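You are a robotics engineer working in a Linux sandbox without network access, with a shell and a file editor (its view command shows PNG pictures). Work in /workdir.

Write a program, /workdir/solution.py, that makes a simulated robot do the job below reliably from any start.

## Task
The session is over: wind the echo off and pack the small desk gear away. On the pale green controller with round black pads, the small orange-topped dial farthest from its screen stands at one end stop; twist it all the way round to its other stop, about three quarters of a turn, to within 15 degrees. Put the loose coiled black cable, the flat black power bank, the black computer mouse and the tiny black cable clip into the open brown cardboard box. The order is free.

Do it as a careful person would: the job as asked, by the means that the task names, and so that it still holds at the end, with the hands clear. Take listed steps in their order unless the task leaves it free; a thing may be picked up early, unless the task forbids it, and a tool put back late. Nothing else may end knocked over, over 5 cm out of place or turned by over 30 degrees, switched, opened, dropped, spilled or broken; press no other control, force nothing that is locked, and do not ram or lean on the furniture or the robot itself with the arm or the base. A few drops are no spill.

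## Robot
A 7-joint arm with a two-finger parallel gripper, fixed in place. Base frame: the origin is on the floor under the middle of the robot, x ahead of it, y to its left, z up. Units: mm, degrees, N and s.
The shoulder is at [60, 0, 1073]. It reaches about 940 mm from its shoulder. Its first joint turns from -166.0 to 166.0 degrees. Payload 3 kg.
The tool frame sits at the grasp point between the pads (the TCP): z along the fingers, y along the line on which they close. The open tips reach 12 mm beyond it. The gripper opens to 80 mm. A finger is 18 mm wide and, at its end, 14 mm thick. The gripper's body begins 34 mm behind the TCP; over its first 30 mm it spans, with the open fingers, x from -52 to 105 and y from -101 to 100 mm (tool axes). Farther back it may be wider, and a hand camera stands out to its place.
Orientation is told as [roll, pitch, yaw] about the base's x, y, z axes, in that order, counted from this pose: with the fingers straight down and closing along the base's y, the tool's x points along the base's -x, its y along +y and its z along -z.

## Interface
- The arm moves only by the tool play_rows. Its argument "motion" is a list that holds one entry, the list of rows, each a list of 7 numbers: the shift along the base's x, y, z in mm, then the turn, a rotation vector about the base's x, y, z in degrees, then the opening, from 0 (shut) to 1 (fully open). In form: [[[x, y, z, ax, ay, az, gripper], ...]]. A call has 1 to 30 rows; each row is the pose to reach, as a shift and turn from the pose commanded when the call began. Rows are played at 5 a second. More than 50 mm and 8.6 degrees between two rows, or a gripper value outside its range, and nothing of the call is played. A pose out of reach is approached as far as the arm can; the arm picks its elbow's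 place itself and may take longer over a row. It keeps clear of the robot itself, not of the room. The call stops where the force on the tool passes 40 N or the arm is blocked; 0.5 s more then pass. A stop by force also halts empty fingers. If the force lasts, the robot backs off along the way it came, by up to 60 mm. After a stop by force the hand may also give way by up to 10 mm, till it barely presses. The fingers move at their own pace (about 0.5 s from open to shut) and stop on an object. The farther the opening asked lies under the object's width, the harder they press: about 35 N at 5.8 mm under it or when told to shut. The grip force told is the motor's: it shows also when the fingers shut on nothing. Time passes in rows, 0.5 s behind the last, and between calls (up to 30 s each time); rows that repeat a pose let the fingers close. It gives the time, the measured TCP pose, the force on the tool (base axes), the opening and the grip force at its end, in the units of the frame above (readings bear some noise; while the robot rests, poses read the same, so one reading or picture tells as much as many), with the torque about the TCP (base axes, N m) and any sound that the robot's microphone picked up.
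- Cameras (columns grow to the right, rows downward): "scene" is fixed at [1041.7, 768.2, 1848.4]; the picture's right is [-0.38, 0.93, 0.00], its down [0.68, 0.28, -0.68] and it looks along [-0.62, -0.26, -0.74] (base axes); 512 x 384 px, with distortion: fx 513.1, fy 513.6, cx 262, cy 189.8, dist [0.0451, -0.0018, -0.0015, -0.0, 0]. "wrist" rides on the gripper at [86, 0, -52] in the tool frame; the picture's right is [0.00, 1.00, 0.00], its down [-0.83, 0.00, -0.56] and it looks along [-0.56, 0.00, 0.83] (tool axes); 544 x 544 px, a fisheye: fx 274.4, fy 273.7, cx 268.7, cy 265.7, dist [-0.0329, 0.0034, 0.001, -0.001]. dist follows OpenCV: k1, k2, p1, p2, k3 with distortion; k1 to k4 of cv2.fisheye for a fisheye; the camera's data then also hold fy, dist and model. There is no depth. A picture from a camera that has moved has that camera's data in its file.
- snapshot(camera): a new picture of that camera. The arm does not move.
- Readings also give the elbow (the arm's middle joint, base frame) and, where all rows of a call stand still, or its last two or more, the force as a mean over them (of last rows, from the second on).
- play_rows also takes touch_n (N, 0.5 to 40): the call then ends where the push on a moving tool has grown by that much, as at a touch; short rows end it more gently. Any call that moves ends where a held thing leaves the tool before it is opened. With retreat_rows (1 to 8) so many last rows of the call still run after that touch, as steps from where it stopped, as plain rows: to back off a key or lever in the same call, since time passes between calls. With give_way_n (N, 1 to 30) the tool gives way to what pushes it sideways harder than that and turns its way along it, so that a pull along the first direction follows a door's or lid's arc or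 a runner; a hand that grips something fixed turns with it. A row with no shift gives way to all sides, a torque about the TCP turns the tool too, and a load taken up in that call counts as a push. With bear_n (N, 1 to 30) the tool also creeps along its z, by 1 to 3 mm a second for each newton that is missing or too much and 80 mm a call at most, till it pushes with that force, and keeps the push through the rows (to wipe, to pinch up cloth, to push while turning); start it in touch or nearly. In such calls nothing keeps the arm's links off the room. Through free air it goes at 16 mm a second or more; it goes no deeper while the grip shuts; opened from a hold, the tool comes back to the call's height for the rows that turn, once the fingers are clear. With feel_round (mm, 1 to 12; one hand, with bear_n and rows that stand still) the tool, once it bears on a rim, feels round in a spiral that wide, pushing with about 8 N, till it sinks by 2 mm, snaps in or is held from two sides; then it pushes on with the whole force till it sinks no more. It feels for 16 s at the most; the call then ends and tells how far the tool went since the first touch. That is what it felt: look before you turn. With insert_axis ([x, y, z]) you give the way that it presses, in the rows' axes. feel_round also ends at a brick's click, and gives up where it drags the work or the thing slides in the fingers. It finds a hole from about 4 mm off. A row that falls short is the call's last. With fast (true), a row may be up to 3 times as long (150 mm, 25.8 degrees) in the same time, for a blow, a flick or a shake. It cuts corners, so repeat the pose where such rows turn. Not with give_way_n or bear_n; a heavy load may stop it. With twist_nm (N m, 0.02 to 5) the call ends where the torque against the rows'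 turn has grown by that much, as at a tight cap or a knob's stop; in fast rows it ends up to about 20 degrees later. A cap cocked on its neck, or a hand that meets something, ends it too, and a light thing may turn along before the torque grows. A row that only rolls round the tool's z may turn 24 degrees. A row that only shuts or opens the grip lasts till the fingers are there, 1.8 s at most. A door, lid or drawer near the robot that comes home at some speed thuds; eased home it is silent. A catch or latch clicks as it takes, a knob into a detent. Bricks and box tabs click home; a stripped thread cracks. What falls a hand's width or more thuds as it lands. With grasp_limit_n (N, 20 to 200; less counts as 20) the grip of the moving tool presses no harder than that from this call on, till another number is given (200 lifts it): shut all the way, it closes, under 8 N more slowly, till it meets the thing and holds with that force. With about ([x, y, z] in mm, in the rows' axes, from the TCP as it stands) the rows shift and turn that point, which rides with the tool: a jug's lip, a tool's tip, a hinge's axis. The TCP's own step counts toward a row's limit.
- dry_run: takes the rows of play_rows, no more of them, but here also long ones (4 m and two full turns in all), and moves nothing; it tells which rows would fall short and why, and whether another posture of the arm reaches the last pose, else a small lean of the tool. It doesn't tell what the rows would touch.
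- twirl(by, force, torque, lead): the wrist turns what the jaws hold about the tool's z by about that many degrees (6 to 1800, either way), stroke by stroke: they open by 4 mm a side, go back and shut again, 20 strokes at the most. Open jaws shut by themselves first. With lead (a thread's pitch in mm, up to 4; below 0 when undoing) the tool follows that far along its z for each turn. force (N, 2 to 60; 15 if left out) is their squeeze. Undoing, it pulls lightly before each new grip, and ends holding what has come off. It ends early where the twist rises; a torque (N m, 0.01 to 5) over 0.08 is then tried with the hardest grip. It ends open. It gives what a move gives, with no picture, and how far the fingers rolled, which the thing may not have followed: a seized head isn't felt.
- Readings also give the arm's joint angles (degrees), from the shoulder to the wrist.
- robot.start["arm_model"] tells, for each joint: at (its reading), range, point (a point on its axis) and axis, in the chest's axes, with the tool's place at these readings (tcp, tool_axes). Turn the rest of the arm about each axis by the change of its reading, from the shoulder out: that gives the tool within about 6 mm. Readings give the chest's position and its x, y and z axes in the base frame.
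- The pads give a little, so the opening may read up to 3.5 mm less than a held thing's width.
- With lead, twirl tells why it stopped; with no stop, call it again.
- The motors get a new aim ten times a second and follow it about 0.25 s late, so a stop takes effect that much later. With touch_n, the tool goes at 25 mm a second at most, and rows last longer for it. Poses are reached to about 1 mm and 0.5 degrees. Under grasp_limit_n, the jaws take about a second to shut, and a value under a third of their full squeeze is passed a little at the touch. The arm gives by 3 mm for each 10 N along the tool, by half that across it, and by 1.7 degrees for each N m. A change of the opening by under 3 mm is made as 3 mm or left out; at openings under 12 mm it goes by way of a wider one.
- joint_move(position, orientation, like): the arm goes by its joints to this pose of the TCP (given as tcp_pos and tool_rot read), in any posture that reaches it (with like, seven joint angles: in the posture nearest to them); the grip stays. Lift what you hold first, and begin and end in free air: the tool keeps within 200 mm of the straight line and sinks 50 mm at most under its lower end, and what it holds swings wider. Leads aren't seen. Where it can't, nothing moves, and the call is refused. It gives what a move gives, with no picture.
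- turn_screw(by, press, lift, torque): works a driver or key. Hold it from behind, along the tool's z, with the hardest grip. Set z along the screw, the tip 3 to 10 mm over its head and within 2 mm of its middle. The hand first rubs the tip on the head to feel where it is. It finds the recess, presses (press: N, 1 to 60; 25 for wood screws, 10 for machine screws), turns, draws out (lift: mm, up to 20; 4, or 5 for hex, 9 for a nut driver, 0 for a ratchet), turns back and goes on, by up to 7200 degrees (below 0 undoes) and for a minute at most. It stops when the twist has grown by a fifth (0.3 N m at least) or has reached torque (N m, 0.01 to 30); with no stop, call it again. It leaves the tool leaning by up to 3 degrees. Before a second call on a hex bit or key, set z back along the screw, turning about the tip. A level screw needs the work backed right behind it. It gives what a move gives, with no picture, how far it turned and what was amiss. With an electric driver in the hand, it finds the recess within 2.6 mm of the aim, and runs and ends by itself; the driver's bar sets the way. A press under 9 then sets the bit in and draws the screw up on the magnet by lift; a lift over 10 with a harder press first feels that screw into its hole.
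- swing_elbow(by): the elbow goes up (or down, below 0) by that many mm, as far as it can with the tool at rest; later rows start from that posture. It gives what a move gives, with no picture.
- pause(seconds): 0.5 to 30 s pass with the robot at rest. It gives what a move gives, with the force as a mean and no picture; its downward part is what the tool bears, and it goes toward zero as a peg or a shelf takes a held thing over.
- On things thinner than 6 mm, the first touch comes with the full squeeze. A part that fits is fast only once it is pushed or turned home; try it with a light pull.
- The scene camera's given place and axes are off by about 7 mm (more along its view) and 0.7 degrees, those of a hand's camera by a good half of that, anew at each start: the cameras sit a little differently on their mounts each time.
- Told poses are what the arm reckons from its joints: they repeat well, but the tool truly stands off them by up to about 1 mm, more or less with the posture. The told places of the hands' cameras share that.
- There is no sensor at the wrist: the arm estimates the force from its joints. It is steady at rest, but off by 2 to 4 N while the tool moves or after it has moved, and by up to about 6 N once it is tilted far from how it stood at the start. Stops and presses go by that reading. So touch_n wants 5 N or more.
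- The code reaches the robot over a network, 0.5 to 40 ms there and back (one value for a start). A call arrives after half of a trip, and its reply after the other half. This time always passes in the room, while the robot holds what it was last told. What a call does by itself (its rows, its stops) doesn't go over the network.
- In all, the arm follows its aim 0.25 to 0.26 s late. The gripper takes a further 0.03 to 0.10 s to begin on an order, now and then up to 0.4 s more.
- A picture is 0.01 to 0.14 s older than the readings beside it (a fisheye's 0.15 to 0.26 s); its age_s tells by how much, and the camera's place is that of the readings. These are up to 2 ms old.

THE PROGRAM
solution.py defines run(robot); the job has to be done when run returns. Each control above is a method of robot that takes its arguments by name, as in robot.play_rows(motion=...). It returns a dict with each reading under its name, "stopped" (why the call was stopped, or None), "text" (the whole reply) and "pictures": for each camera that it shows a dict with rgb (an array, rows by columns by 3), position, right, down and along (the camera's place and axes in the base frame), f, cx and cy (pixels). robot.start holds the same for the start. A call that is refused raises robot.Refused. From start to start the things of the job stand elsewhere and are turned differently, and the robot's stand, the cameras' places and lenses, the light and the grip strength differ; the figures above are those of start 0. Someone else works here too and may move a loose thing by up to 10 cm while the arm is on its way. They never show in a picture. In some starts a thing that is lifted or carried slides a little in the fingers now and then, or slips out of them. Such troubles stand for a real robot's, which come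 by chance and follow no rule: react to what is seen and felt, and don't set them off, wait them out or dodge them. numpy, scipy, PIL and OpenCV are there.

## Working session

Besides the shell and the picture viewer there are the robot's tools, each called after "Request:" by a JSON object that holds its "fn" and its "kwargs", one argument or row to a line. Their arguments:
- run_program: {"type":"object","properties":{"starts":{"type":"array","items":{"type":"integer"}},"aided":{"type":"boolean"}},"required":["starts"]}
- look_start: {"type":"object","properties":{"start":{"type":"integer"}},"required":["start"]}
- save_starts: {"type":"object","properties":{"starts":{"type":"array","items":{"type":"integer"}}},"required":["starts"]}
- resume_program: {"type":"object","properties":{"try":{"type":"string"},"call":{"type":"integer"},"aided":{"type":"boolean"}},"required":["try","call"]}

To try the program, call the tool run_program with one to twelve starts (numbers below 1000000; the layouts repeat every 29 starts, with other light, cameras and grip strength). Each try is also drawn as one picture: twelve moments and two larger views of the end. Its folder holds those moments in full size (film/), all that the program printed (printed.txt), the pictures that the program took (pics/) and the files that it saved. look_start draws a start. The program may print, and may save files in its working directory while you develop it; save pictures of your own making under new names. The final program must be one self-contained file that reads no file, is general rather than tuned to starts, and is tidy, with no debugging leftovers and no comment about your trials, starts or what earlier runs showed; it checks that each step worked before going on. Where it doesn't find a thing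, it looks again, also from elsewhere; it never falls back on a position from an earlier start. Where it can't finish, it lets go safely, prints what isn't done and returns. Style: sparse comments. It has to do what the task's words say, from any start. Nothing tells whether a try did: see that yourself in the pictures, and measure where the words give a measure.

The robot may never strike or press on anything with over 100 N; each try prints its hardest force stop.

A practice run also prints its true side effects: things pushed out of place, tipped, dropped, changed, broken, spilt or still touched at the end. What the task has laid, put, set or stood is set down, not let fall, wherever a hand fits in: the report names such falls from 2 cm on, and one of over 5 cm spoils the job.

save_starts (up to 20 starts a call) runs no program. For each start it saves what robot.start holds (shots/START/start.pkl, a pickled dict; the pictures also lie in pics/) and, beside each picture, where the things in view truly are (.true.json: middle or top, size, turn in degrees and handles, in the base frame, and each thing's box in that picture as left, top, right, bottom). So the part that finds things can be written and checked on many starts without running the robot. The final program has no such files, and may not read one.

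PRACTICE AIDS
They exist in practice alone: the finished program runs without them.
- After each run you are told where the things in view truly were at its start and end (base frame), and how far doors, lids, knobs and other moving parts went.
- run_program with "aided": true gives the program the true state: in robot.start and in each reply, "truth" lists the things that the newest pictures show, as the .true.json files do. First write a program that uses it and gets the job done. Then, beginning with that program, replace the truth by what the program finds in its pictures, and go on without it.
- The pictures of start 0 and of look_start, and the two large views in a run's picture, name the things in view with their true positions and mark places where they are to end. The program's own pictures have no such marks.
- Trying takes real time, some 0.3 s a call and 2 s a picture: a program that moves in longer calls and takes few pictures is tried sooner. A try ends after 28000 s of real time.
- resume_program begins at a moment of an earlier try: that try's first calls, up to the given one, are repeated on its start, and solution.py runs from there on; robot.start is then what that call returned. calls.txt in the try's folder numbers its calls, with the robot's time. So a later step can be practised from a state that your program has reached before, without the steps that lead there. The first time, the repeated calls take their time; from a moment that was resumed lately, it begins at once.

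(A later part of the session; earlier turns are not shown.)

```bash
cd /workdir && cat src/f_desk.py
```

```text
# ---------------------------------------------------------------- the desk

CLEAR, LIKELY, FAINT = 0.7, 0.42, 0.3


def patches(mask):
    return cv2.connectedComponents(mask.astype(np.uint8), connectivity=4)[1]


def large(grid, mask, width, area=15000):
    """The mask without its small patches and its parts under this width."""
    labels = patches(cv2.morphologyEx(mask.astype(np.uint8), cv2.MORPH_OPEN, disc(width / 2 / grid.step)))
    return (labels > 0) & (np.bincount(labels.ravel())[labels] * grid.step ** 2 > area)


def bare_desk(view, grid):
    tone, warm, rough, valid = view.sample(at_height(grid.xy, DESK), 'tone', 'warm', 'rough', 'valid')
    desk_tone, desk_warm = desk_look(view)
    return large(grid, (tone > desk_tone - 0.9) & (abs(warm - desk_warm) < 0.27) & (rough < 0.055) & (valid > 0.99), 8.0)


def filled(views, shape, pose):
    """Whether the thing's place has its colour in one of the views."""
    points = pose(np.vstack([(part + part.mean(0)) / 2 for part in shape.parts]))
    return any(valid.any() and colour[valid].mean() > 0.6 for colour, valid in (likeness(view, shape, points) for view in views))


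def shifted(shape, a, b):
    """How far the thing's outermost points lie apart in two poses."""
    return np.linalg.norm(a(shape.hull)[:, None] - b(shape.hull), axis=-1).min(1).max()


class Desk:
    """Where the box and the gear are, and how high the rest of the desk is built up."""

    def __init__(self, arm, controller):
        self.arm, self.controller = arm, controller
        self.poses, self.lost_at, self.unseen, self.decoys = {}, {}, set(), []

    def inside(self, shape, pose=None):
        pose = pose or self.poses.get(shape)
        if pose is None or shape is BOX or BOX not in self.poses:
            return False
        middle = pose(shape.middle)
        return middle[2] < RIM and (abs(self.poses[BOX].inverse()(middle)[:2]) < BOX_INNER).all()

    def stowed(self, shape):
        return self.inside(shape) and self.poses[shape](shape.hull)[:, 2].max() < RIM + OVER_RIM

    def hider(self, shape):
        """A test for the points at which a view cannot show the shape's outline."""
        bodies = [pose(other.hull) for other, pose in self.poses.items() if other not in (shape, BOX)]
        box = None if shape is BOX else self.poses.get(BOX)

        def hidden(view, points):
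            out = covered(view, points, bodies, 2.5)
            if box is not None:
                within = (abs(box.inverse()(points)[:, :2]) < BOX_INNER + 2).all(1)
                walled = np.where(within, ~covered(view, points, [box(BOX_MOUTH)], -2.0), covered(view, points, [box(BOX.hull)], 2.5))
                out |= walled & (points[:, 2] < RIM)
            return out
        return hidden

    def plausible(self, shape, pose):
        """Whether the thing may lie there: over the desk, within the arm's range, and not on a known look-alike."""
        decoy = shape is CLIP and any(np.linalg.norm(pose.p - place) < 25 for place in self.decoys)
        near = np.linalg.norm((pose.p - SHOULDER)[:2]) < 940
        return near and not decoy and self.grid.read(self.top, pose(shape.middle))

    def search(self, views, shape, centre, half, rests=((0, 0, 0),)):
        """The best fit of the thing lying on the desk within half of centre."""
        hide = self.hider(shape)
        poses = [pose for view, rest in product(views, rests)
                 for pose in propose(view, shape, centre, half, rest, DESK, 4, lambda v, p: hide(v, p) | ~self.grid.read(self.top, p))]
        poses = [pose for pose in poses if self.plausible(shape, pose) and not self.inside(shape, pose)]
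        fits = [fit_shape(views, shape, pose, hide=hide) for pose in poses]
        fit = best_fit(fit for fit in fits if shape is BOX or filled(views, shape, fit.pose))
        dev_err('search', shape, fit)  # DEV
        return fit

    def search_fallen(self, views, shape, centre, half, rests):
        """The best fit of the thing at any height and slant near these rests, as it may lie after a fall."""
        hide = self.hider(shape)
        poses = [pose for view, rest, z in product(views, rests, (FLOOR, FLOOR + 30) if rests is shape.rests else (FLOOR + 8,))
                 for pose in propose(view, shape, centre, half, rest, z, 2, hide) if self.plausible(shape, pose)]
        fits = sorted((fit_shape(views, shape, pose, TUMBLED, reaches=(14, 9, 5, 3), hide=hide) for pose in poses), key=lambda fit: -fit.rating)
        slants = [spin(20 * around(angle)) for angle in range(0, 360, 90)] + [np.eye(3)]
        poses = [shape.turned(fit.pose, R) for fit in fits[:4] for R in slants]
        fits = [fit_shape(views, shape, pose, TUMBLED, reaches=(14, 9, 6, 4, 3, 2.5, 2.5), hide=hide) for pose in poses]
        fit = best_fit(fit for fit in fits if DESK - 6 < fit.pose(shape.hull)[:, 2].min() < RIM + 6 and filled(views, shape, fit.pose))
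        dev_err('fallen', shape, fit)  # DEV
        return fit

    def follow(self, view, shape):
        """The thing's fit at its known place, or near it if that is clearly better."""
        pose, hide = self.poses[shape], self.hider(shape)
        fit = fit_shape([view], shape, pose, hide=hide)
        dev_err('follow', shape, fit)  # DEV
        if fit.rating > CLEAR:
            return fit
        if self.inside(shape):
            starts = [shape.turned(pose, turn('z', a)).moved(7 * around(b)) for a, b in product((-5, 5), pose.yaw + np.arange(4) * 90)]
            other = best_fit(fit_shape([view], shape, start, hide=hide) for start in starts)
            dev_err('jitter', shape, other)  # DEV
        else:
            other = self.search([view], shape, pose(shape.middle), 130.0, shape.rests)
        return other if other.rating > fit.rating + 0.1 else fit

    def update(self, view, target):
        """Follows the target and what lies round it; False where the target is gone."""
        centre = self.poses[target].p
        for shape in [s for s in (BOX,) + GEAR if s in self.poses and (s is target or not self.inside(s))]:
            pose = self.poses[shape]
            shown = view.sample(pose(shape.hull), 'valid').mean()
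            if shape is target or (shown > 0.6 and np.linalg.norm(pose.p - centre) < 130 + shape.radius):
                fit = self.follow(view, shape)
                moved = shifted(shape, pose, fit.pose) > 9
                if fit.rating > (LIKELY if moved else FAINT) + 0.25 * (shape is CLIP) and (shape is target or moved):
                    self.set_pose(shape, fit.pose)
                elif shape is target:
                    return False
        return True

    def set_pose(self, shape, pose):
        if shape is BOX and BOX in self.poses:
            old = self.poses[BOX]
            pose = Pose.flat(pose.p, old.yaw + wrap(pose.yaw - old.yaw, 180))
            for other in list(filter(self.inside, GEAR)):
                self.poses[other] = pose @ old.inverse() @ self.poses[other]
        self.poses[shape] = pose

    def outline_top(self, views, centre, near):
        """Marks the bare desk that comes within near of centre, and the whole top that it spans."""
        self.grid = grid = Grid(centre, 600.0, 2.0)
        labels = patches(np.any([bare_desk(view, grid) for view in views], 0))
        self.bare = np.isin(labels, labels[np.linalg.norm(grid.xy - centre[:2], axis=-1) < near]) & (labels > 0)
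        self.top = grid.fill(np.vstack([grid.xy[self.bare], centre[:2]])) & ~grid.fill(self.controller(CONTROLLER[0]))

    def chart(self, views):
        """Takes large dark things on the desk as tall, narrow ones as cords, and the rest as low."""
        grid = self.grid
        under = np.all([grid.grow(grid.fill(*[view.cast(pose(shape.hull), DESK) for shape, pose in self.poses.items()]), 12.0)
                        | (view.sample(at_height(grid.xy, DESK), 'valid') < 0.99) for view in views], 0)
        colours = [likeness(view, MOUSE, at_height(grid.xy, DESK)) for view in views]
        dark = np.all([(colour > 0.5) | ~valid for colour, valid in colours], 0)
        spots = grid.xy[self.top]
        behind = grid.fill(np.vstack([spots, SHOULDER[:2] + 4 * (spots - SHOULDER[:2])]))
        other = behind & ~self.bare & ~(under & self.top) & ~grid.grow(grid.fill(self.controller(CONTROLLER[0])), 10.0)
        tall = other & grid.grow(large(grid, other & (dark | ~self.top), 24.0), 16.0)
        self.heights = (DESK + np.select([tall, large(grid, other, 20.0, 0), other], [76.0, 15.0, 3.4])).astype(np.float32)
        grid.build(self.heights, [self.controller(part) for part in CONTROLLER])

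    def relief(self, without=None):
        heights = self.heights.copy()
        for shape, pose in self.poses.items():
            if shape is not without:
                self.grid.build(heights, [pose(part) for part in (BOX_WALLS if shape is BOX else shape.solid)])
        return heights

    def find_box(self):
        """Looks along the desk, beside the controller first, till the box is seen; gives that view."""
        if BOX in self.poses:
            bearings = bearing(self.poses[BOX].p - SHOULDER) + np.array([0, 15, -15])
        else:
            bearings = bearing(self.controller.p - SHOULDER) + np.array([40, 60, 20, -40, 85, -65])
        for azimuth in bearings:
            view = self.arm.look_from(camera_over(SHOULDER[:2] + 480 * unit(azimuth), azimuth, DESK + 280))
            centre = SHOULDER[:2] + 580 * unit(azimuth)
            self.outline_top([view], centre, 250.0)
            fit = self.follow(view, BOX) if BOX in self.poses else best_fit([])
            if fit.rating < LIKELY:
                fit = self.search([view], BOX, centre, 220.0)
            if fit.rating > LIKELY:
                self.set_pose(BOX, fit.pose)
                return view
        raise Trouble('the box was not found')

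    def confirm(self, shape, fit):
        """From afar many a dark corner passes for the tiny clip, so a doubtful find of it gets a close look."""
        if shape is not CLIP or (fit.score > 0.86 and fit.seen > 2):
            return True
        place, azimuth = fit.pose.p, bearing(fit.pose.p - SHOULDER) + 90
        view = self.arm.look_from(camera_over(place[:2] - 30 * unit(azimuth), azimuth, DESK + 150))
        if self.search([view], shape, place, 40.0, shape.rests).rating > 0.74:
            return True
        self.decoys.append(place)
        return False

    def survey(self, missing, rounds=3):
        """Looks for these things all over the desk, from more places while one is not found."""
        missing, views = list(missing), [self.find_box()]
        box = self.poses[BOX].p
        azimuth = bearing(box - SHOULDER)
        centre = box[:2] + 120 * unit(azimuth)
        for radius, aside, enough in ((690, 15, CLEAR), (620, 32, 0.65), (740, 4, 0.6))[:rounds]:
            views += [self.arm.look_from(camera_over(SHOULDER[:2] + radius * unit(azimuth + aside * side),
                                                     azimuth - 75 * side, DESK + 250)) for side in (-1, 1)]
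            self.outline_top(views, box, 200.0)
            for shape in tuple(missing):
                fit = self.search(views, shape, centre, 360.0)
                if fit.rating < CLEAR:
                    fit = best_fit([fit, self.search(views, shape, centre, 360.0, shape.rests[1:])])
                # The cable's thin leads never show as well as a solid outline.
                if fit.rating > enough - 0.15 * (shape is CABLE) and self.confirm(shape, fit):
                    self.poses[shape] = fit.pose
                    missing.remove(shape)
            if not missing:
                break
        self.chart(views)

    def lose(self, shape, place):
        del self.poses[shape]
        self.lost_at[shape] = place
```

```bash
cd /workdir && cat src/h_pack.py src/y_run.py src/z_dev.py
```

```text
# ---------------------------------------------------------------- packing

CARRY_Z = DESK + 112.0
IN_HAND = {MOUSE: (6, 0.3, 4, 0.6, 10, 0.1), BANK: (10, 0.5, 5, 2, 10, 0.3), CABLE: (4, 2, 3, 6, 8, 8)}


def rise(arm):
    arm.move(arm.aim.lifted_to(max(arm.aim.p[2], TRAVEL_Z)), 15.0)


def let_go(arm):
    arm.set_fingers(arm.width + 8)
    rise(arm)


def still_there(desk, shape):
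    """False where a last look shows that the thing has been moved."""
    pose = desk.poses[shape]
    fit = fit_shape([desk.arm.look()], shape, pose, hide=desk.hider(shape))
    dev_err('still', shape, fit)  # DEV
    return fit.seen < 0.35 or (fit.score > FAINT and shifted(shape, pose, fit.pose) < 7)


def look_at(desk, shape, pose):
    desk.arm.opening = 80.0
    if not desk.update(desk.arm.look_from(pose), shape):
        desk.lose(shape, desk.poses[shape].p)
        raise Trouble(f'the {shape.name} is not where it was')


def drag(desk, shape):
    """Draws a hemmed-in thing into the open with the fingertips on its top."""
    arm, place = desk.arm, desk.poses[shape].p
    azimuth = bearing(place - SHOULDER)
    look_at(desk, shape, camera_over(place[:2] - 30 * unit(azimuth + 90), azimuth + 90, DESK + 170))
    hands = plan_drag(desk, shape) if desk.poses[shape](shape.hull)[:, 2].min() < DESK + 2 else None
    dev_print('drag', shape.name, hands and (np.round(hands[0].p, 1), np.round(hands[1].p - hands[0].p), round(hands[0].tilt)))  # DEV
    if hands is None:
        raise Trouble(f'there is no room to grasp the {shape.name}')
    start, finish = hands
    arm.opening = 4.0
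    arm.travel(start.lifted_to(CARRY_Z))
    if arm.move(start.moved(10 * UP), 5.0, touch_n=7) and not arm.move(start.moved(-6 * UP), 2.0, touch_n=5):
        arm.move(finish.lifted_to(arm.aim.p[2]), 4.0, bear_n=7)
        arm.aim = arm.tool
        desk.poses[shape] = desk.poses[shape].moved(0.8 * (finish.p - start.p))
    rise(arm)


def pick(desk, shape, failed):
    """Takes the thing up; gives its pose in the hand."""
    arm, earlier, doubted, misses = desk.arm, None, None, 0
    for _ in range(10):
        grasp = plan_grasp(desk, shape, failed, earlier)
        if grasp is None:
            drag(desk, shape)
            earlier = None
            continue
        dev_print('grasp', shape.name, np.round(grasp.hand.p, 1), round(grasp.hand.yaw), round(grasp.hand.tilt), grasp.opening, round(grasp.cost, 1))  # DEV
        pose = desk.poses[shape]
        above = grasp.hand.lifted_to(max(pose(shape.hull)[:, 2].max() + TIP + 18, grasp.hand.p[2]))
        if earlier is None or apart(grasp.hand, earlier) > 25:
            earlier = grasp.hand
            look_at(desk, shape, above.lifted_to(max(above.p[2] + 30, TRAVEL_Z)))
            continue
        earlier, arm.opening = None, grasp.opening
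        arm.move(above.lifted_to(arm.aim.p[2]), rest=1)
        free = arm.move(above, 5.0, rest=2, touch_n=8)
        if free and (doubted is None or shifted(shape, pose, doubted) > 7) and not still_there(desk, shape):
            doubted = pose
            rise(arm)
            continue
        if free and arm.move(grasp.hand, 5.0, rest=1, touch_n=8):
            arm.set_fingers(0)
            if any(abs(arm.width - width) < 5 + width / 8 for _, _, width, _ in shape.grips):
                held = arm.tool.inverse() @ pose
                arm.move(arm.aim.lifted_to(carry_height(shape, arm.aim, held)), 12.0, rest=2)
                return held
            arm.aim = arm.tool
            arm.set_fingers(grasp.opening)
        failed.append(grasp.hand)
        rise(arm)
        misses += 1
        if misses == 2:
            break
    raise Trouble(f'the {shape.name} could not be grasped')


def carry_height(shape, hand, held):
    return max(CARRY_Z, RIM + 20 + hand.p[2] - (hand @ held)(shape.hull)[:, 2].min())


def check_grip(desk, shape):
    if desk.arm.width < 3:
        desk.lose(shape, desk.arm.tool.p)
        raise Trouble(f'the {shape.name} slipped out of the fingers')


def see_held(desk, view, shape, held):
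    """The thing's pose in the hand, where it may have slid."""
    check_grip(desk, shape)
    tool, hide = desk.arm.tool, desk.hider(shape)
    if shape in IN_HAND:
        fit = fit_shape([view], shape, tool @ held, IN_HAND[shape], tool.R, (12, 8, 5, 4, 3, 3), hide)
        if fit.rating < CLEAR:
            slides = [Pose((x, 0, z), turn('y', a)) for x, z, a in product((0, -10, 10), (0, 6), (0, -15, 15))]
            other = best_fit(fit_shape([view], shape, tool @ slide @ held, IN_HAND[shape], tool.R, (20, 12, 7, 4, 3, 3), hide)
                             for slide in slides)
            fit = other if other.rating > fit.rating + 0.1 else fit
        dev_err('held', shape, fit)  # DEV
        if fit.rating > FAINT:
            held = tool.inverse() @ fit.pose
    desk.poses[shape] = tool @ held
    dev_print('   in hand', np.round(held(shape.middle), 1))  # DEV
    return held


def box_in_place(desk, view):
    box = desk.poses[BOX]
    fit = fit_shape([view], BOX, box, hide=desk.hider(BOX))
    dev_err('place', BOX, fit)  # DEV
    return fit.rating > FAINT and shifted(BOX, fit.pose, box) < 8


def release(desk, shape, held, fall):
    """Lets go of the held thing, which settles this far."""
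    pose = desk.arm.tool @ held
    let_go(desk.arm)
    desk.poses[shape] = shape.levelled(pose).moved(-fall * UP)


def stow(desk, shape, held, anyhow):
    """Sets the held thing down in the box; anyhow lets it lie on top of the others if need be."""
    arm, over, doubts, bumps = desk.arm, None, 0, 0
    for _ in range(9):
        view = arm.look()
        held = see_held(desk, view, shape, held)
        if over is not None and doubts < 2 and not box_in_place(desk, view):
            doubts += 1 if shifted(BOX, desk.poses[BOX], inspect_box(desk)) > 4 else 2
        spot = plan_spot(desk, shape, held, False) or (anyhow and plan_spot(desk, shape, held, True))
        if not spot:
            raise Trouble(f'there is no room for the {shape.name} in the box')
        dev_print('spot', shape.name, np.round(spot.hand.p, 1), round(spot.hand.yaw), round(spot.hand.tilt), round(spot.fall, 1), round(spot.risk), np.round(spot.dev, 1))  # DEV
        over = spot.entry.lifted_to(carry_height(shape, spot.entry, held))
        there = apart(arm.aim, over) < 15
        dev_drop(arm, shape, over)  # DEV
        if not arm.move(over, 25.0, 6.0, rest=2) or not there:
            continue
        if arm.move(spot.entry, 5.0, rest=1, touch_n=7):
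            arm.move(spot.hand.lifted_to(spot.entry.p[2]), 2.0, touch_n=6)
            arm.move(arm.aim.lifted_to(spot.hand.p[2]), 2.5, rest=1, touch_n=7)
        check_grip(desk, shape)
        fall = spot.fall + arm.tool.p[2] - spot.hand.p[2]
        dev_print('   down, fall', round(fall, 1))  # DEV
        if fall < MOST_FALL[anyhow] + 3 and (arm.tool @ held)(shape.hull)[:, 2].min() < RIM - 8:
            release(desk, shape, held, fall)
            desk.unseen.add(shape)
            return
        arm.move(over, 12.0, rest=2)
        bumps += 1
        if bumps == 2:
            break
        inspect_box(desk)
    raise Trouble(f'the {shape.name} could not be set down in the box')


def set_aside(desk, shape):
    """Lays the held thing on bare desk."""
    arm = desk.arm
    held = arm.tool.inverse() @ desk.poses[shape]
    hand = plan_aside(desk, shape, held) or arm.aim.lifted_to(DESK + TIP + 3)
    dev_print('aside', shape.name, np.round(hand.p, 1), round(hand.yaw), round(hand.tilt))  # DEV
    arm.move(hand.lifted_to(max(carry_height(shape, hand, held), arm.aim.p[2])), 25.0, 6.0)
    arm.move(hand, 4.0, rest=1, touch_n=7)
    check_grip(desk, shape)
    release(desk, shape, held, shape.levelled(arm.tool @ held)(shape.hull)[:, 2].min() - DESK)


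def lookouts(arm, place):
    """Hand poses that look down on a place from its four sides, the handiest first."""
    yaws = sorted(place.yaw + np.arange(4) * 90, key=lambda yaw: abs(wrap(yaw - arm.aim.yaw)) + 2 * max(abs(twist(place.p, yaw)) - 110, 0))
    return [camera_over(place.p[:2] - 40 * unit(yaw), yaw, DESK + 170) for yaw in yaws]


def inspect_box(desk):
    """Looks into the box and corrects where it and its contents are; gives the box's pose."""
    view = desk.arm.look_from(lookouts(desk.arm, desk.poses[BOX])[0])
    if not desk.update(view, BOX):
        view = desk.find_box()
    for shape in filter(desk.inside, GEAR):
        fit = desk.follow(view, shape)
        if fit.rating > LIKELY:
            desk.poses[shape] = fit.pose
        if fit.rating > 0.6:
            desk.unseen.discard(shape)
    return desk.poses[BOX]


def recover(desk, shape):
    """Looks for a thing round the place where it was lost, then all over the desk."""
    arm, place, fit = desk.arm, desk.lost_at.get(shape), best_fit([])
    arm.opening = 80.0
    if place is not None:
        poses = lookouts(arm, Pose.flat(place, desk.poses[BOX].yaw))
        views = [arm.look_from(pose) for pose in sorted(poses, key=lambda pose: twist(pose.p, pose.yaw))]
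        fit = desk.search(views, shape, place, 200.0, shape.rests)
        if fit.rating < CLEAR:
            fit = best_fit([fit, desk.search_fallen(views, shape, place, 130.0)])
    if fit.rating < CLEAR:
        desk.survey([shape], 1 if fit.rating > LIKELY else 3)
    if shape not in desk.poses and fit.rating > FAINT:
        desk.poses[shape] = fit.pose
    if shape not in desk.poses:
        raise Trouble(f'the {shape.name} was not found')
    if desk.inside(shape):
        inspect_box(desk)


def shove_mouse(desk):
    """Pushes the mouse flat against the nearer end wall with the spread fingertips; False where it lies there already."""
    arm, box = desk.arm, Pose.flat(desk.poses[BOX].p, desk.poses[BOX].yaw, 0.0)
    mouse, spread = box.inverse() @ desk.poses[MOUSE], 40.0
    yaw, end = min(END_YAWS, key=lambda e: abs(wrap(mouse.yaw - e[0])) + 500 * (e[1] * mouse(MOUSE.middle)[0] < 0))
    goal = MOUSE.turned(mouse, turn('z', yaw - mouse.yaw))
    goal = goal.moved([end * (BOX_INNER[0] - (end * goal(MOUSE.hull)[:, 0]).max()), 0, 0])
    behind = (end * mouse(MOUSE.hull)[:, 0]).min()
    if behind > (end * goal(MOUSE.hull)[:, 0]).min() - 4:
        return False
    # The fingers' row lies along the mouse's free flank.
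    row = yaw - 180 * (abs(yaw) > 90)
    fence = Pose.flat((0, 0), -row, 0.0)(goal(MOUSE.hull))
    flank = (end * fence[abs(abs(fence[:, 1]) - spread / 2 - 7) < 12, 0]).min()
    z = max(RIM, mouse(MOUSE.hull)[:, 2].max()) - PALM + 3
    flip = min((0, 180), key=lambda flip: abs(twist(box.p, box.yaw + row + flip)))
    start, finish = (box @ hand_pose((end * x, 0, z), row + flip) for x in (behind - 19, (flank - 9) / np.cos(np.radians(row))))
    if collides(desk.grid, desk.relief(), start, spread):
        return False
    arm.opening = spread
    if arm.travel(start.lifted_to(CARRY_Z)) and arm.move(start, 5.0, rest=1, touch_n=7):
        arm.move(finish, 4.0, rest=2, touch_n=8)
        desk.poses[MOUSE] = box @ goal.moved([-end * max(np.linalg.norm(finish.p - arm.tool.p) - 2, 0), 0, 0])
        arm.move(arm.aim.moved(-5 * end * box.R[:, 0]), 5.0)
    rise(arm)
    return True


def pack_one(desk, shape, failed, anyhow):
    arm = desk.arm
    if shape not in desk.poses:
        recover(desk, shape)
    if not desk.stowed(shape):
        held = pick(desk, shape, failed)
        try:
            stow(desk, shape, held, anyhow)
        except Trouble:
            if shape in desk.poses:
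                set_aside(desk, shape)
            raise
        arm.opening = 80.0
        inspect_box(desk)
    for _ in range(2):
        if shape is MOUSE and desk.stowed(MOUSE) and not desk.inside(BANK) and shove_mouse(desk):
            arm.opening = 80.0
            inspect_box(desk)


def pack(desk, undone):
    """Packs the gear in the order in which it fits, with several tries for each thing."""
    desk.survey((MOUSE, BANK, CABLE, CLIP))
    failed, tries = {shape: [] for shape in GEAR}, dict.fromkeys(GEAR, 0)
    while True:
        for shape in filter(desk.stowed, GEAR):
            undone.pop(shape.name, None)
        left = [shape for shape in GEAR if not desk.stowed(shape)]
        for shape in left:
            undone.setdefault(shape.name, 'it is not down in the box')
        shape = next((shape for shape in left if tries[shape] < 5), None)
        if shape:
            tries[shape] += 1
            try:
                pack_one(desk, shape, failed[shape], tries[shape] > 1)
            except Trouble as trouble:
                dev_print('TROUBLE', trouble)  # DEV
                undone[shape.name] = trouble
        elif desk.unseen:
            # What could not be made out in the box must at least be gone from the desk.
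            desk.survey(desk.unseen, 1)
            desk.unseen.clear()
        else:
            return


def withdraw(arm):
    """Sets down whatever is still held and takes the open hand clear."""
    arm.aim = arm.tool
    if arm.opening == 0 and arm.width > 3:
        arm.move(arm.aim.lifted_to(DESK + TIP + 3), 4.0, touch_n=7)
        let_go(arm)
    rise(arm)
    arm.opening = 80.0
    arm.move(within_reach(arm.aim.lifted_to(max(arm.aim.p[2], DESK + 220))), rest=2)


def run(robot):
    arm = Arm(robot)
    undone = dict.fromkeys(['dial'] + [shape.name for shape in GEAR], 'the work did not get that far')
    try:
        controller = calibrate_camera(arm, seek_controller(arm, robot.start['pictures']))
        try:
            controller = wind_dial(arm, controller)
            del undone['dial']
        except Trouble as trouble:
            undone['dial'] = trouble
        pack(Desk(arm, controller), undone)
    except (Trouble, robot.Refused) as trouble:
        print('Stopped:', trouble)
    finally:
        withdraw(arm)
    for name, reason in undone.items():
        print(f'Not done, {name}: {reason}')
    dev_end(arm)  # DEV


DEV = {'log': [], 'truth': {}, 'views': []}
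DEV_NAMES = {'mouse': 'computer mouse', 'power bank': 'power bank', 'cable clip': 'cable clip', 'cable': 'coiled cable', 'box': 'tape box'}


def dev_print(*a):
    DEV['log'].append(' '.join(str(x) for x in a))
    open('dev.txt', 'a').write(DEV['log'][-1] + '\n')


def dev_move(arm, options):
    r = arm.reply
    DEV['t'] = r['time']
    extra = [l for l in r['text'].split('\n') if 'sound' in l or 'hear' in l or 'short' in l]
    dev_print('  mv', r['time'], np.round(arm.aim.p, 1).tolist(), r['tcp_pos'], r['tool_rot'], 'w', r['width'], r['grasp_force'], 'F', r['ft_force'], 'j7', r['joint angles'][6], options or '', ('STOP ' + str(r['stopped'])) if r['stopped'] else '', extra or '')


def dev_look(arm, reply):
    DEV['truth'] = {t['name']: t for t in reply.get('truth', [])}
    DEV['n'] = DEV.get('n', 0) + 1
    dev_print('  look', DEV['n'], 'w', arm.width)
    import pickle
    pickle.dump((reply['pictures'], arm.mount, (arm.tool.p, arm.tool.R), arm.width, DEV['truth']), open(f"view{DEV['n']:03d}.pkl", 'wb'))


def dev_err(tag, shape, fit):
    if fit is None or fit.pose is None:
        return dev_print(tag, shape.name, 'None')
    t = DEV['truth'].get(DEV_NAMES[shape.name])
    pose = fit.pose
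    c = pose([0, 0, {'mouse': 21.5, 'power bank': 13, 'cable clip': 11.5, 'cable': 7, 'box': 31}[shape.name]])
    out = f'{tag} {shape.name} at {np.round(c, 1).tolist()} yaw {pose.yaw:.1f} tilt {np.degrees(np.arccos(np.clip(pose.R[2, 2], -1, 1))):.1f} score {fit.score:.2f} seen {fit.seen:.2f}'
    if t:
        out += f" ERR {np.round(c - t['centre'], 1).tolist()} {wrap(pose.yaw - t['yaw'], shape.period):.1f} true tilt {t['tilt']} foot {t['foot_top_z']}"
    dev_print(out)


DEV_DROP = 'mouse,cable,power bank,cable clip'


def dev_drop(arm, shape, over):
    if shape.name not in DEV_DROP.split(',') or shape.name in DEV.setdefault('dropped', []):
        return
    DEV['dropped'].append(shape.name)
    rng = np.random.default_rng(int(abs(arm.tool.p[0]) * 1000))
    rows = path(arm.aim, over, 12.0, 3.0)
    dist = np.array([np.linalg.norm(r.p - over.p) for r in rows])
    k = max(1, int(np.argmin(abs(dist - rng.uniform(0, 85)))))
    arm.play(rows[:k + 1])
    arm.set_fingers(arm.width + 14)
    arm.set_fingers(0)
    dev_print('DROP', shape.name, round(dist[k]))


def dev_end(arm):
    arm.look('scene')
    T = DEV['truth']
    arm.look()
    T = {**T, **DEV['truth']}
    if 'tape box' in T:
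        box = Pose.flat(T['tape box']['centre'], T['tape box']['yaw'], 0.0).inverse()
        dev_print('END', *[f"| {k} {np.round(box(T[v]['centre'])).tolist()} tt{T[v]['tilt']} top {T[v]['foot_top_z'][1]}" for k, v in DEV_NAMES.items() if v in T and k != 'box'])
```

```bash
cd /workdir && cat src/c_ctl.py src/c_dial.py src/d_shapes.py
```

```text
# ---------------------------------------------------------------- the controller

def find_controller(view, centre=(350.0, 150.0), half=800.0):
    """The controller's pose, from its dark round pads and its pale blue screen; or None."""
    grid = Grid(centre, half, 2.5)
    light, warm, valid = view.sample(at_height(grid.xy, PAD_Z), 'light', 'warm', 'valid')
    inner = np.pad(disc(6.5), 3).astype(np.float32)
    ring = (disc(10) - np.pad(disc(8.7), 1)).astype(np.float32)
    pad = cv2.filter2D(light, -1, ring / ring.sum() - inner / inner.sum())
    pad *= cv2.erode(valid, disc(10))
    spots = grid.xy[peaks(pad, 8, 0.15, 400)]
    pad = np.clip(pad, -0.3, 0.5)
    gaps = spots[None] - spots[:, None]
    best, best_score = None, 0.0
    screen = SCREEN + np.array([(x, y) for x in range(-55, 56, 10) for y in (-4, 3, 9)])
    for i, j in zip(*np.nonzero(abs(np.linalg.norm(gaps, axis=-1) - 100) < 7)):
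        R = turn('z', bearing(gaps[i, j]))[:2, :2]
        origins = spots[i] - PADS @ R.T
        scores = grid.read(pad, origins[:, None] + PADS @ R.T).sum(1)
        for origin, score in zip(origins[scores > 2.0], scores[scores > 2.0]):
            lit, dark = origin + screen @ R.T, origin + PADS @ R.T
            blue = np.median(grid.read(warm, dark)) - np.median(grid.read(warm, lit))
            glows = grid.read(light, lit) - np.median(grid.read(light, dark)) > 0.7
            score += 5 * glows.mean()
            if glows.mean() > 0.6 and blue > -0.05 and score > best_score:
                best, best_score = (origin, R), score
    if best is None:
        return None
    model = PADS @ best[1].T + best[0]
    apart = np.linalg.norm(model[:, None] - spots, axis=-1)
    near = apart.min(1) < 12
    if near.sum() < 8:
        return None
    a, b = PADS[near], spots[apart.argmin(1)[near]]
    cross = (a - a.mean(0)).T @ (b - b.mean(0))
    yaw = np.degrees(np.arctan2(cross[0, 1] - cross[1, 0], np.trace(cross)))
    return Pose.flat(b.mean(0) - turn('z', yaw)[:2, :2] @ a.mean(0), yaw, 0.0)


def calibrate(views, guess):
    """The hand camera's mount and the controller's pose, from several views of the pads."""
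    marks = at_height(PADS, PAD_Z)
    sightings = []
    for view in views:
        pose = find_controller(view, guess.p, 260.0)
        if pose is None or np.linalg.norm(pose.p - guess.p) > 25:
            pose = guess
        found = [(k, find_circle(view, p, PAD_RADIUS, 4.5, 'light', 1)) for k, p in enumerate(pose(marks))]
        found = [(k, view.pixels(p)) for k, p in found if p is not None]
        if len(found) >= 5:
            sightings.append((view, marks[[k for k, _ in found]], np.array([uv for _, uv in found])))
    if len(sightings) < 3:
        return None

    def misses(x):
        pose = Pose.flat(x[6:8], x[8], x[9])
        out = [x[:3] / 6.0, x[3:6] / 0.6, x[9:10] / 0.4]
        for (view, points, uv), slack in zip(sightings, x[10:].reshape(-1, 6)):
            view.remount(x[:6] + slack)
            off = (view.pixels(pose(points)) - uv).ravel() / 0.3
            out += [off / (1 + (off / 2) ** 2) ** 0.25, slack[:3] / 0.3, slack[3:] / 0.05]
        return np.concatenate(out)

    start = np.r_[np.zeros(6), guess.p[:2], guess.yaw, 0.0, np.zeros(6 * len(sightings))]
    fit = least_squares(misses, start, method='lm')
    for view in views:
        view.remount(fit.x[:6])
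    if np.median(abs(fit.fun)) > 2.5:
        return None
    dev_print('cal', np.round(fit.x[:10], 2).tolist(), [len(s[1]) for s in sightings], np.round(np.median(abs(fit.fun)), 2), np.round(fit.x[10:].reshape(-1, 6)[:, :3].std(0), 2))  # DEV
    return fit.x[:6], Pose.flat(fit.x[6:8], fit.x[8], 0.0)


def seek_controller(arm, pictures):
    for view in (View(pictures['wrist'], None, arm.tool), View(pictures['scene'])):
        pose = find_controller(view)
        if pose is not None:
            return pose
    for spot in sweep(bearing(arm.tool.p - SHOULDER)):
        pose = find_controller(arm.look_from(spot)) or find_controller(arm.look('scene'))
        if pose is not None:
            return pose
    raise Trouble('the controller was not found')


def sweep(azimuth):
    """High places to look from, on an arc round the robot, the nearest first."""
    bearings = sorted(np.arange(-60, 121, 30), key=lambda a: abs(a - azimuth))
    return [hand_pose(at_height(SHOULDER[:2] + 520 * unit(a), DESK + 340), a) for a in bearings]


def calibrate_camera(arm, guess):
    """Looks at the controller from several sides; sets the camera's mount and gives the controller's pose."""
    for _ in range(3):
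        azimuth = bearing(guess.p - SHOULDER)
        guess = find_controller(arm.look_from(camera_over(guess.p[:2] - 70 * unit(azimuth), azimuth, DESK + 240))) or guess
        middle, views = guess([-10.0, -5.0, PAD_Z]), []
        for yaw, pitch, distance in ((-80, 0, 140), (-10, 22, 190), (55, 0, 130), (120, 0, 190), (185, 15, 140)):
            pose = hand_pose(middle, azimuth + yaw, pitch)
            views.append(arm.look_from(pose.moved(-pose.R @ [20.0, 0.0, distance])))
        result = calibrate(views, guess)
        if result is not None:
            arm.mount = result[0]
            return result[1]
        arm.travel(arm.aim.lifted_to(DESK + 300))
        guess = seek_controller(arm, {name: arm.robot.snapshot(camera=name)['pictures'][name] for name in ('wrist', 'scene')})
    raise Trouble('the hand camera could not be calibrated on the controller')


def read_dial(view, controller):
    """The middle of the dial farthest from the screen, and its pointer's bearing on the controller; or None."""
    farthest = DIALS[np.argmax(np.linalg.norm(DIALS - SCREEN, axis=1))]
    centre = find_circle(view, controller(at_height(farthest, DIAL_Z)), DIAL_RADIUS, 3.5, 'cool', 1)
    if centre is None:
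        return None
    angles = np.arange(0, 360, 2.0)
    spokes = at_height(unit(angles + controller.yaw), 0.0)
    white = view.sample(centre + np.arange(3.4, 5.1, 0.4)[:, None, None] * spokes, 'cool').mean(0)
    white = ndimage.gaussian_filter1d(white, 3, mode='wrap') - ndimage.median_filter(white, 45, mode='wrap')
    dev_print('dial', np.round(centre, 1), angles[np.argmax(white)], round(float(white.max()), 2), np.round(controller(at_height(farthest, DIAL_Z)), 1))  # DEV
    return (centre, angles[np.argmax(white)]) if white.max() > 0.08 else None


def inspect_dial(arm, controller):
    """Reads the dial from close above, from another side if need be; gives the controller's pose too."""
    for aside in (0, -30, 30, -60):
        yaw = controller.yaw + 90
        spot = controller(at_height(DIALS[-1], 0.0))[:2] - 15 * unit(yaw + aside)
        view = arm.look_from(camera_over(spot, yaw + aside, DESK + 115))
        reading = read_dial(view, controller)
        if reading is not None:
            return controller, *reading
        high = arm.look_from(camera_over(controller.p[:2] - 60 * unit(yaw), yaw, DESK + 240))
        controller = find_controller(high) or controller
    raise Trouble('the dial could not be read')


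def wind_dial(arm, controller):
    """Turns the dial in strokes that keep the fingers away from its neighbour; gives the controller's pose."""
    travel, stroke, overrun = 270.0, 93.0, 8.0
    controller, centre, pointer = inspect_dial(arm, controller)
    # The scale is open toward the player: the pointer's side tells which stop it stands at.
    sense = 1 if np.cos(np.radians(pointer)) > 0 else -1
    first, left = pointer, travel
    for _ in range(4):
        square = min((controller.yaw, controller.yaw + 180), key=lambda yaw: abs(twist(centre, yaw)))
        count = int(np.ceil((left + overrun) / stroke))
        arc = (left + overrun) / count
        grip = at_height(centre, DIAL_Z - 10 + TIP)
        begin, end = (hand_pose(grip, square + sense * side * arc / 2) for side in (-1, 1))
        arm.opening = 25.0
        if arm.travel(begin.lifted_to(grip[2] + 22), rest=1) and arm.move(begin, 5.0, rest=1, touch_n=7):
            for k in range(count):
                arm.set_fingers(0, force=20)
                turned = 10 < arm.width < 22 and arm.move(end, turn_step=6.0, rest=1, twist_nm=0.5)
                arm.set_fingers(25)
                if not turned or (k < count - 1 and not arm.move(begin, rest=1)):
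                    break
        arm.move(arm.aim.lifted_to(TRAVEL_Z - 20), 20.0)
        arm.opening = 80.0
        controller, centre, pointer = inspect_dial(arm, controller)
        left = travel - ((sense * (pointer - first) + 45) % 360 - 45)
        if left < 7:
            break
    if left > 12:
        raise Trouble(f'it is {left:.0f} degrees short of its stop')
    return controller


# ---------------------------------------------------------------- the things

def block(xs, ys, zs, bevel=0.0):
    corners = np.array([(x, y, z) for x in xs for y in ys for z in zs], float)
    if not bevel:
        return corners
    inward = np.sign(corners.mean(0) - corners) * bevel
    return np.vstack([corners + inward * share for share in np.vstack([1 - np.eye(3), (1 - 0.707 * (1 - np.eye(3)))])])


def mouse_body():
    sections = [(-53, 1.3, 5.1), (-51, 9.5, 11.1), (-48, 16.3, 16.5), (-44, 20.6, 23.7), (-36, 26.1, 33.9), (-28, 29.4, 39.1),
                (-20, 30.5, 42.7), (-12, 31.2, 43.7), (-4, 30.8, 42.8), (4, 29.9, 41.2), (20, 28, 35.4), (36, 26.5, 27.2),
                (44, 24.3, 22.3), (49, 21.2, 18.8), (52, 13.3, 14.5), (53, 3.1, 9.8)]
    a = np.radians([0, 3, 10, 20, 32, 45, 60, 75, 90])
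    arch = [(side * x, z) for x, z in zip(abs(np.cos(a)) ** 1.095, np.sin(a) ** 0.52) for side in (-1, 1)]
    return np.array([(w * x, y, h * z) for y, w, h in sections for x, z in arch])


def cable_parts():
    section = [(25.3, 3.5), (25.3, 9), (28.5, 12.6), (32.3, 12.6), (35.7, 9), (35.7, 3.5), (32.3, 0), (28.5, 0)]
    rings = [np.array([(*(RING + r * unit(a)), z) for r, z in section]) for a in np.arange(0, 361, 22.5)]
    return [np.vstack(pair) for pair in zip(rings, rings[1:])] + [
        block((-26, -14), (-38, -24.5), (0, 14), 2.0),
        block((12, 32), (10.3, 13.7), (1.5, 5)), block((12, 32), (-13.7, -10.3), (1.5, 5)),
        block((31.5, 55.5), (5.8, 18), (0, 7.5)), block((31.5, 55.5), (-16.3, -7.8), (0, 6))]


def around(angle):
    return at_height(unit(angle), 0.0)


class Shape:
    """Convex parts in a thing's own frame, whose origin is under its middle.

    rests are the turns in which it can lie; grips are (point, closing axis, width, cost);
    tips are heights of the fingertips over its foot, with their costs.
    """

    def __init__(self, name, parts, middle, rests=((0, 0, 0),), grips=(), tips=(), extra=(), period=360, layer='tone'):
        self.name, self.parts, self.middle = name, parts, np.array(middle, float)
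        self.rests, self.grips, self.tips, self.period, self.layer = rests, grips, tips, period, layer
        self.solid = parts + list(extra)
        points = np.vstack(self.solid)
        self.hull = points[ConvexHull(points).vertices]
        self.radius = np.linalg.norm(self.hull - self.middle, axis=1).max()

    def resting(self, xy, yaw, rest=(0, 0, 0), z=DESK):
        R = turn('z', yaw) @ spin(rest)
        return Pose([*(np.asarray(xy)[:2] - (R @ self.middle)[:2]), z - (self.hull @ R[2]).min()], R)

    def levelled(self, pose):
        """The pose, turned about the thing's middle into the nearest of its rests."""
        ups = [sign * spin(rest)[2] for rest in self.rests for sign in ((1, -1) if self.period == 180 else (1,))]
        up = max(ups, key=lambda up: pose.R[2] @ up)
        return self.turned(pose, Rotation.align_vectors([UP], [pose.R @ up])[0].as_matrix())

    def turned(self, pose, R):
        return Pose(pose(self.middle) - R @ pose.R @ self.middle, R @ pose.R)


RING, RING_RADIUS = np.array([-20.0, 0.0]), 30.5
BOX_INNER = np.array([96.0, 61.0])
FLOOR, RIM = DESK + 4.0, DESK + 62.0
BOX_WALLS = [block((96 * side, 100 * side), (-65, 65), (0, 62)) for side in (-1, 1)] + \
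            [block((-100, 100), (61 * side, 65 * side), (0, 62)) for side in (-1, 1)] + [block((-100, 100), (-65, 65), (0, 4))]
BOX_MOUTH = block((-96, 96), (-61, 61), (62, 62))
OVER_RIM = 10.0
CONTROLLER = [block((-152, 152), (-152, 152), (DESK, PAD_Z + 1)), block((15, 135), (78, 102), (DESK, DIAL_Z))]

BOX = Shape('box', [block((-99.8, 99.8), (-65, 65), (0, 61.5))], (0, 0, 31), period=180, layer='cool')
MOUSE = Shape('mouse', [mouse_body()], (0, -6, 17), rests=((0, 0, 0), (0, 180, 0), (0, 118, 0), (0, -118, 0)),
              grips=[((0, y, 17), around(0), 62, abs(y + 6) / 2) for y in (-6, -12, 0, 6)] + [((0, -10, 20), UP, 50, 0)],
              tips=((8, 0), (11, 2), (13.5, 12)))
BANK = Shape('power bank', [block((-24.8, 24.8), (-65, 65), (0, 26), 4.0)], (0, 0, 13), ((0, 0, 0), (0, 90, 0)),
             grips=[((0, y, 13), axis, width, abs(y)) for y in (0, -6, 6, -14, 14, -25, 25)
                    for axis, width in ((around(0), 50), (UP, 26))],
             tips=((8, 0), (12, 1), (15, 5), (18, 14)), extra=[block((-25, 25), (-65, 65), (0, 26))], period=180)
CLIP = Shape('cable clip', [block((-11, 11), (-8, 8), (0, 11.8), 3.5), block((3.4, 8.8), (-6.6, 6.6), (6, 22.5), 1.0)], (1, 0, 8),
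             rests=((0, 0, 0), (90, 0, 0), (-90, 0, 0), (0, 90, 0), (0, -135, 0)),
             grips=[((1, 0, 8), around(a), 16 if a == 90 else 24, min(abs(a - 90), 12 + abs(wrap(a, 180))) / 4)
                    for a in range(0, 180, 10)] + [((3, 0, 11), UP, 23, 5)],
             tips=((5, 0), (8, 4), (11, 14), (14, 25)))
CABLE = Shape('cable', cable_parts(), (-11, 0, 6), rests=((0, 0, 0), (180, 0, 0)),
              grips=[((*(RING + RING_RADIUS * unit(a)), 6), around(a), 10, abs(abs(a) - 60) / 25)
                     for a in (*range(55, 181, 15), *range(-175, -124, 15), -55)] + [((45, 0.8, 4), around(90), 34, 25)],
              tips=((3, 0), (5, 4)), extra=[block((55, 66), (6, 18), (1, 6)), block((55, 63), (-16, -8), (1, 5))])
GEAR = (MOUSE, CABLE, BANK, CLIP)
```

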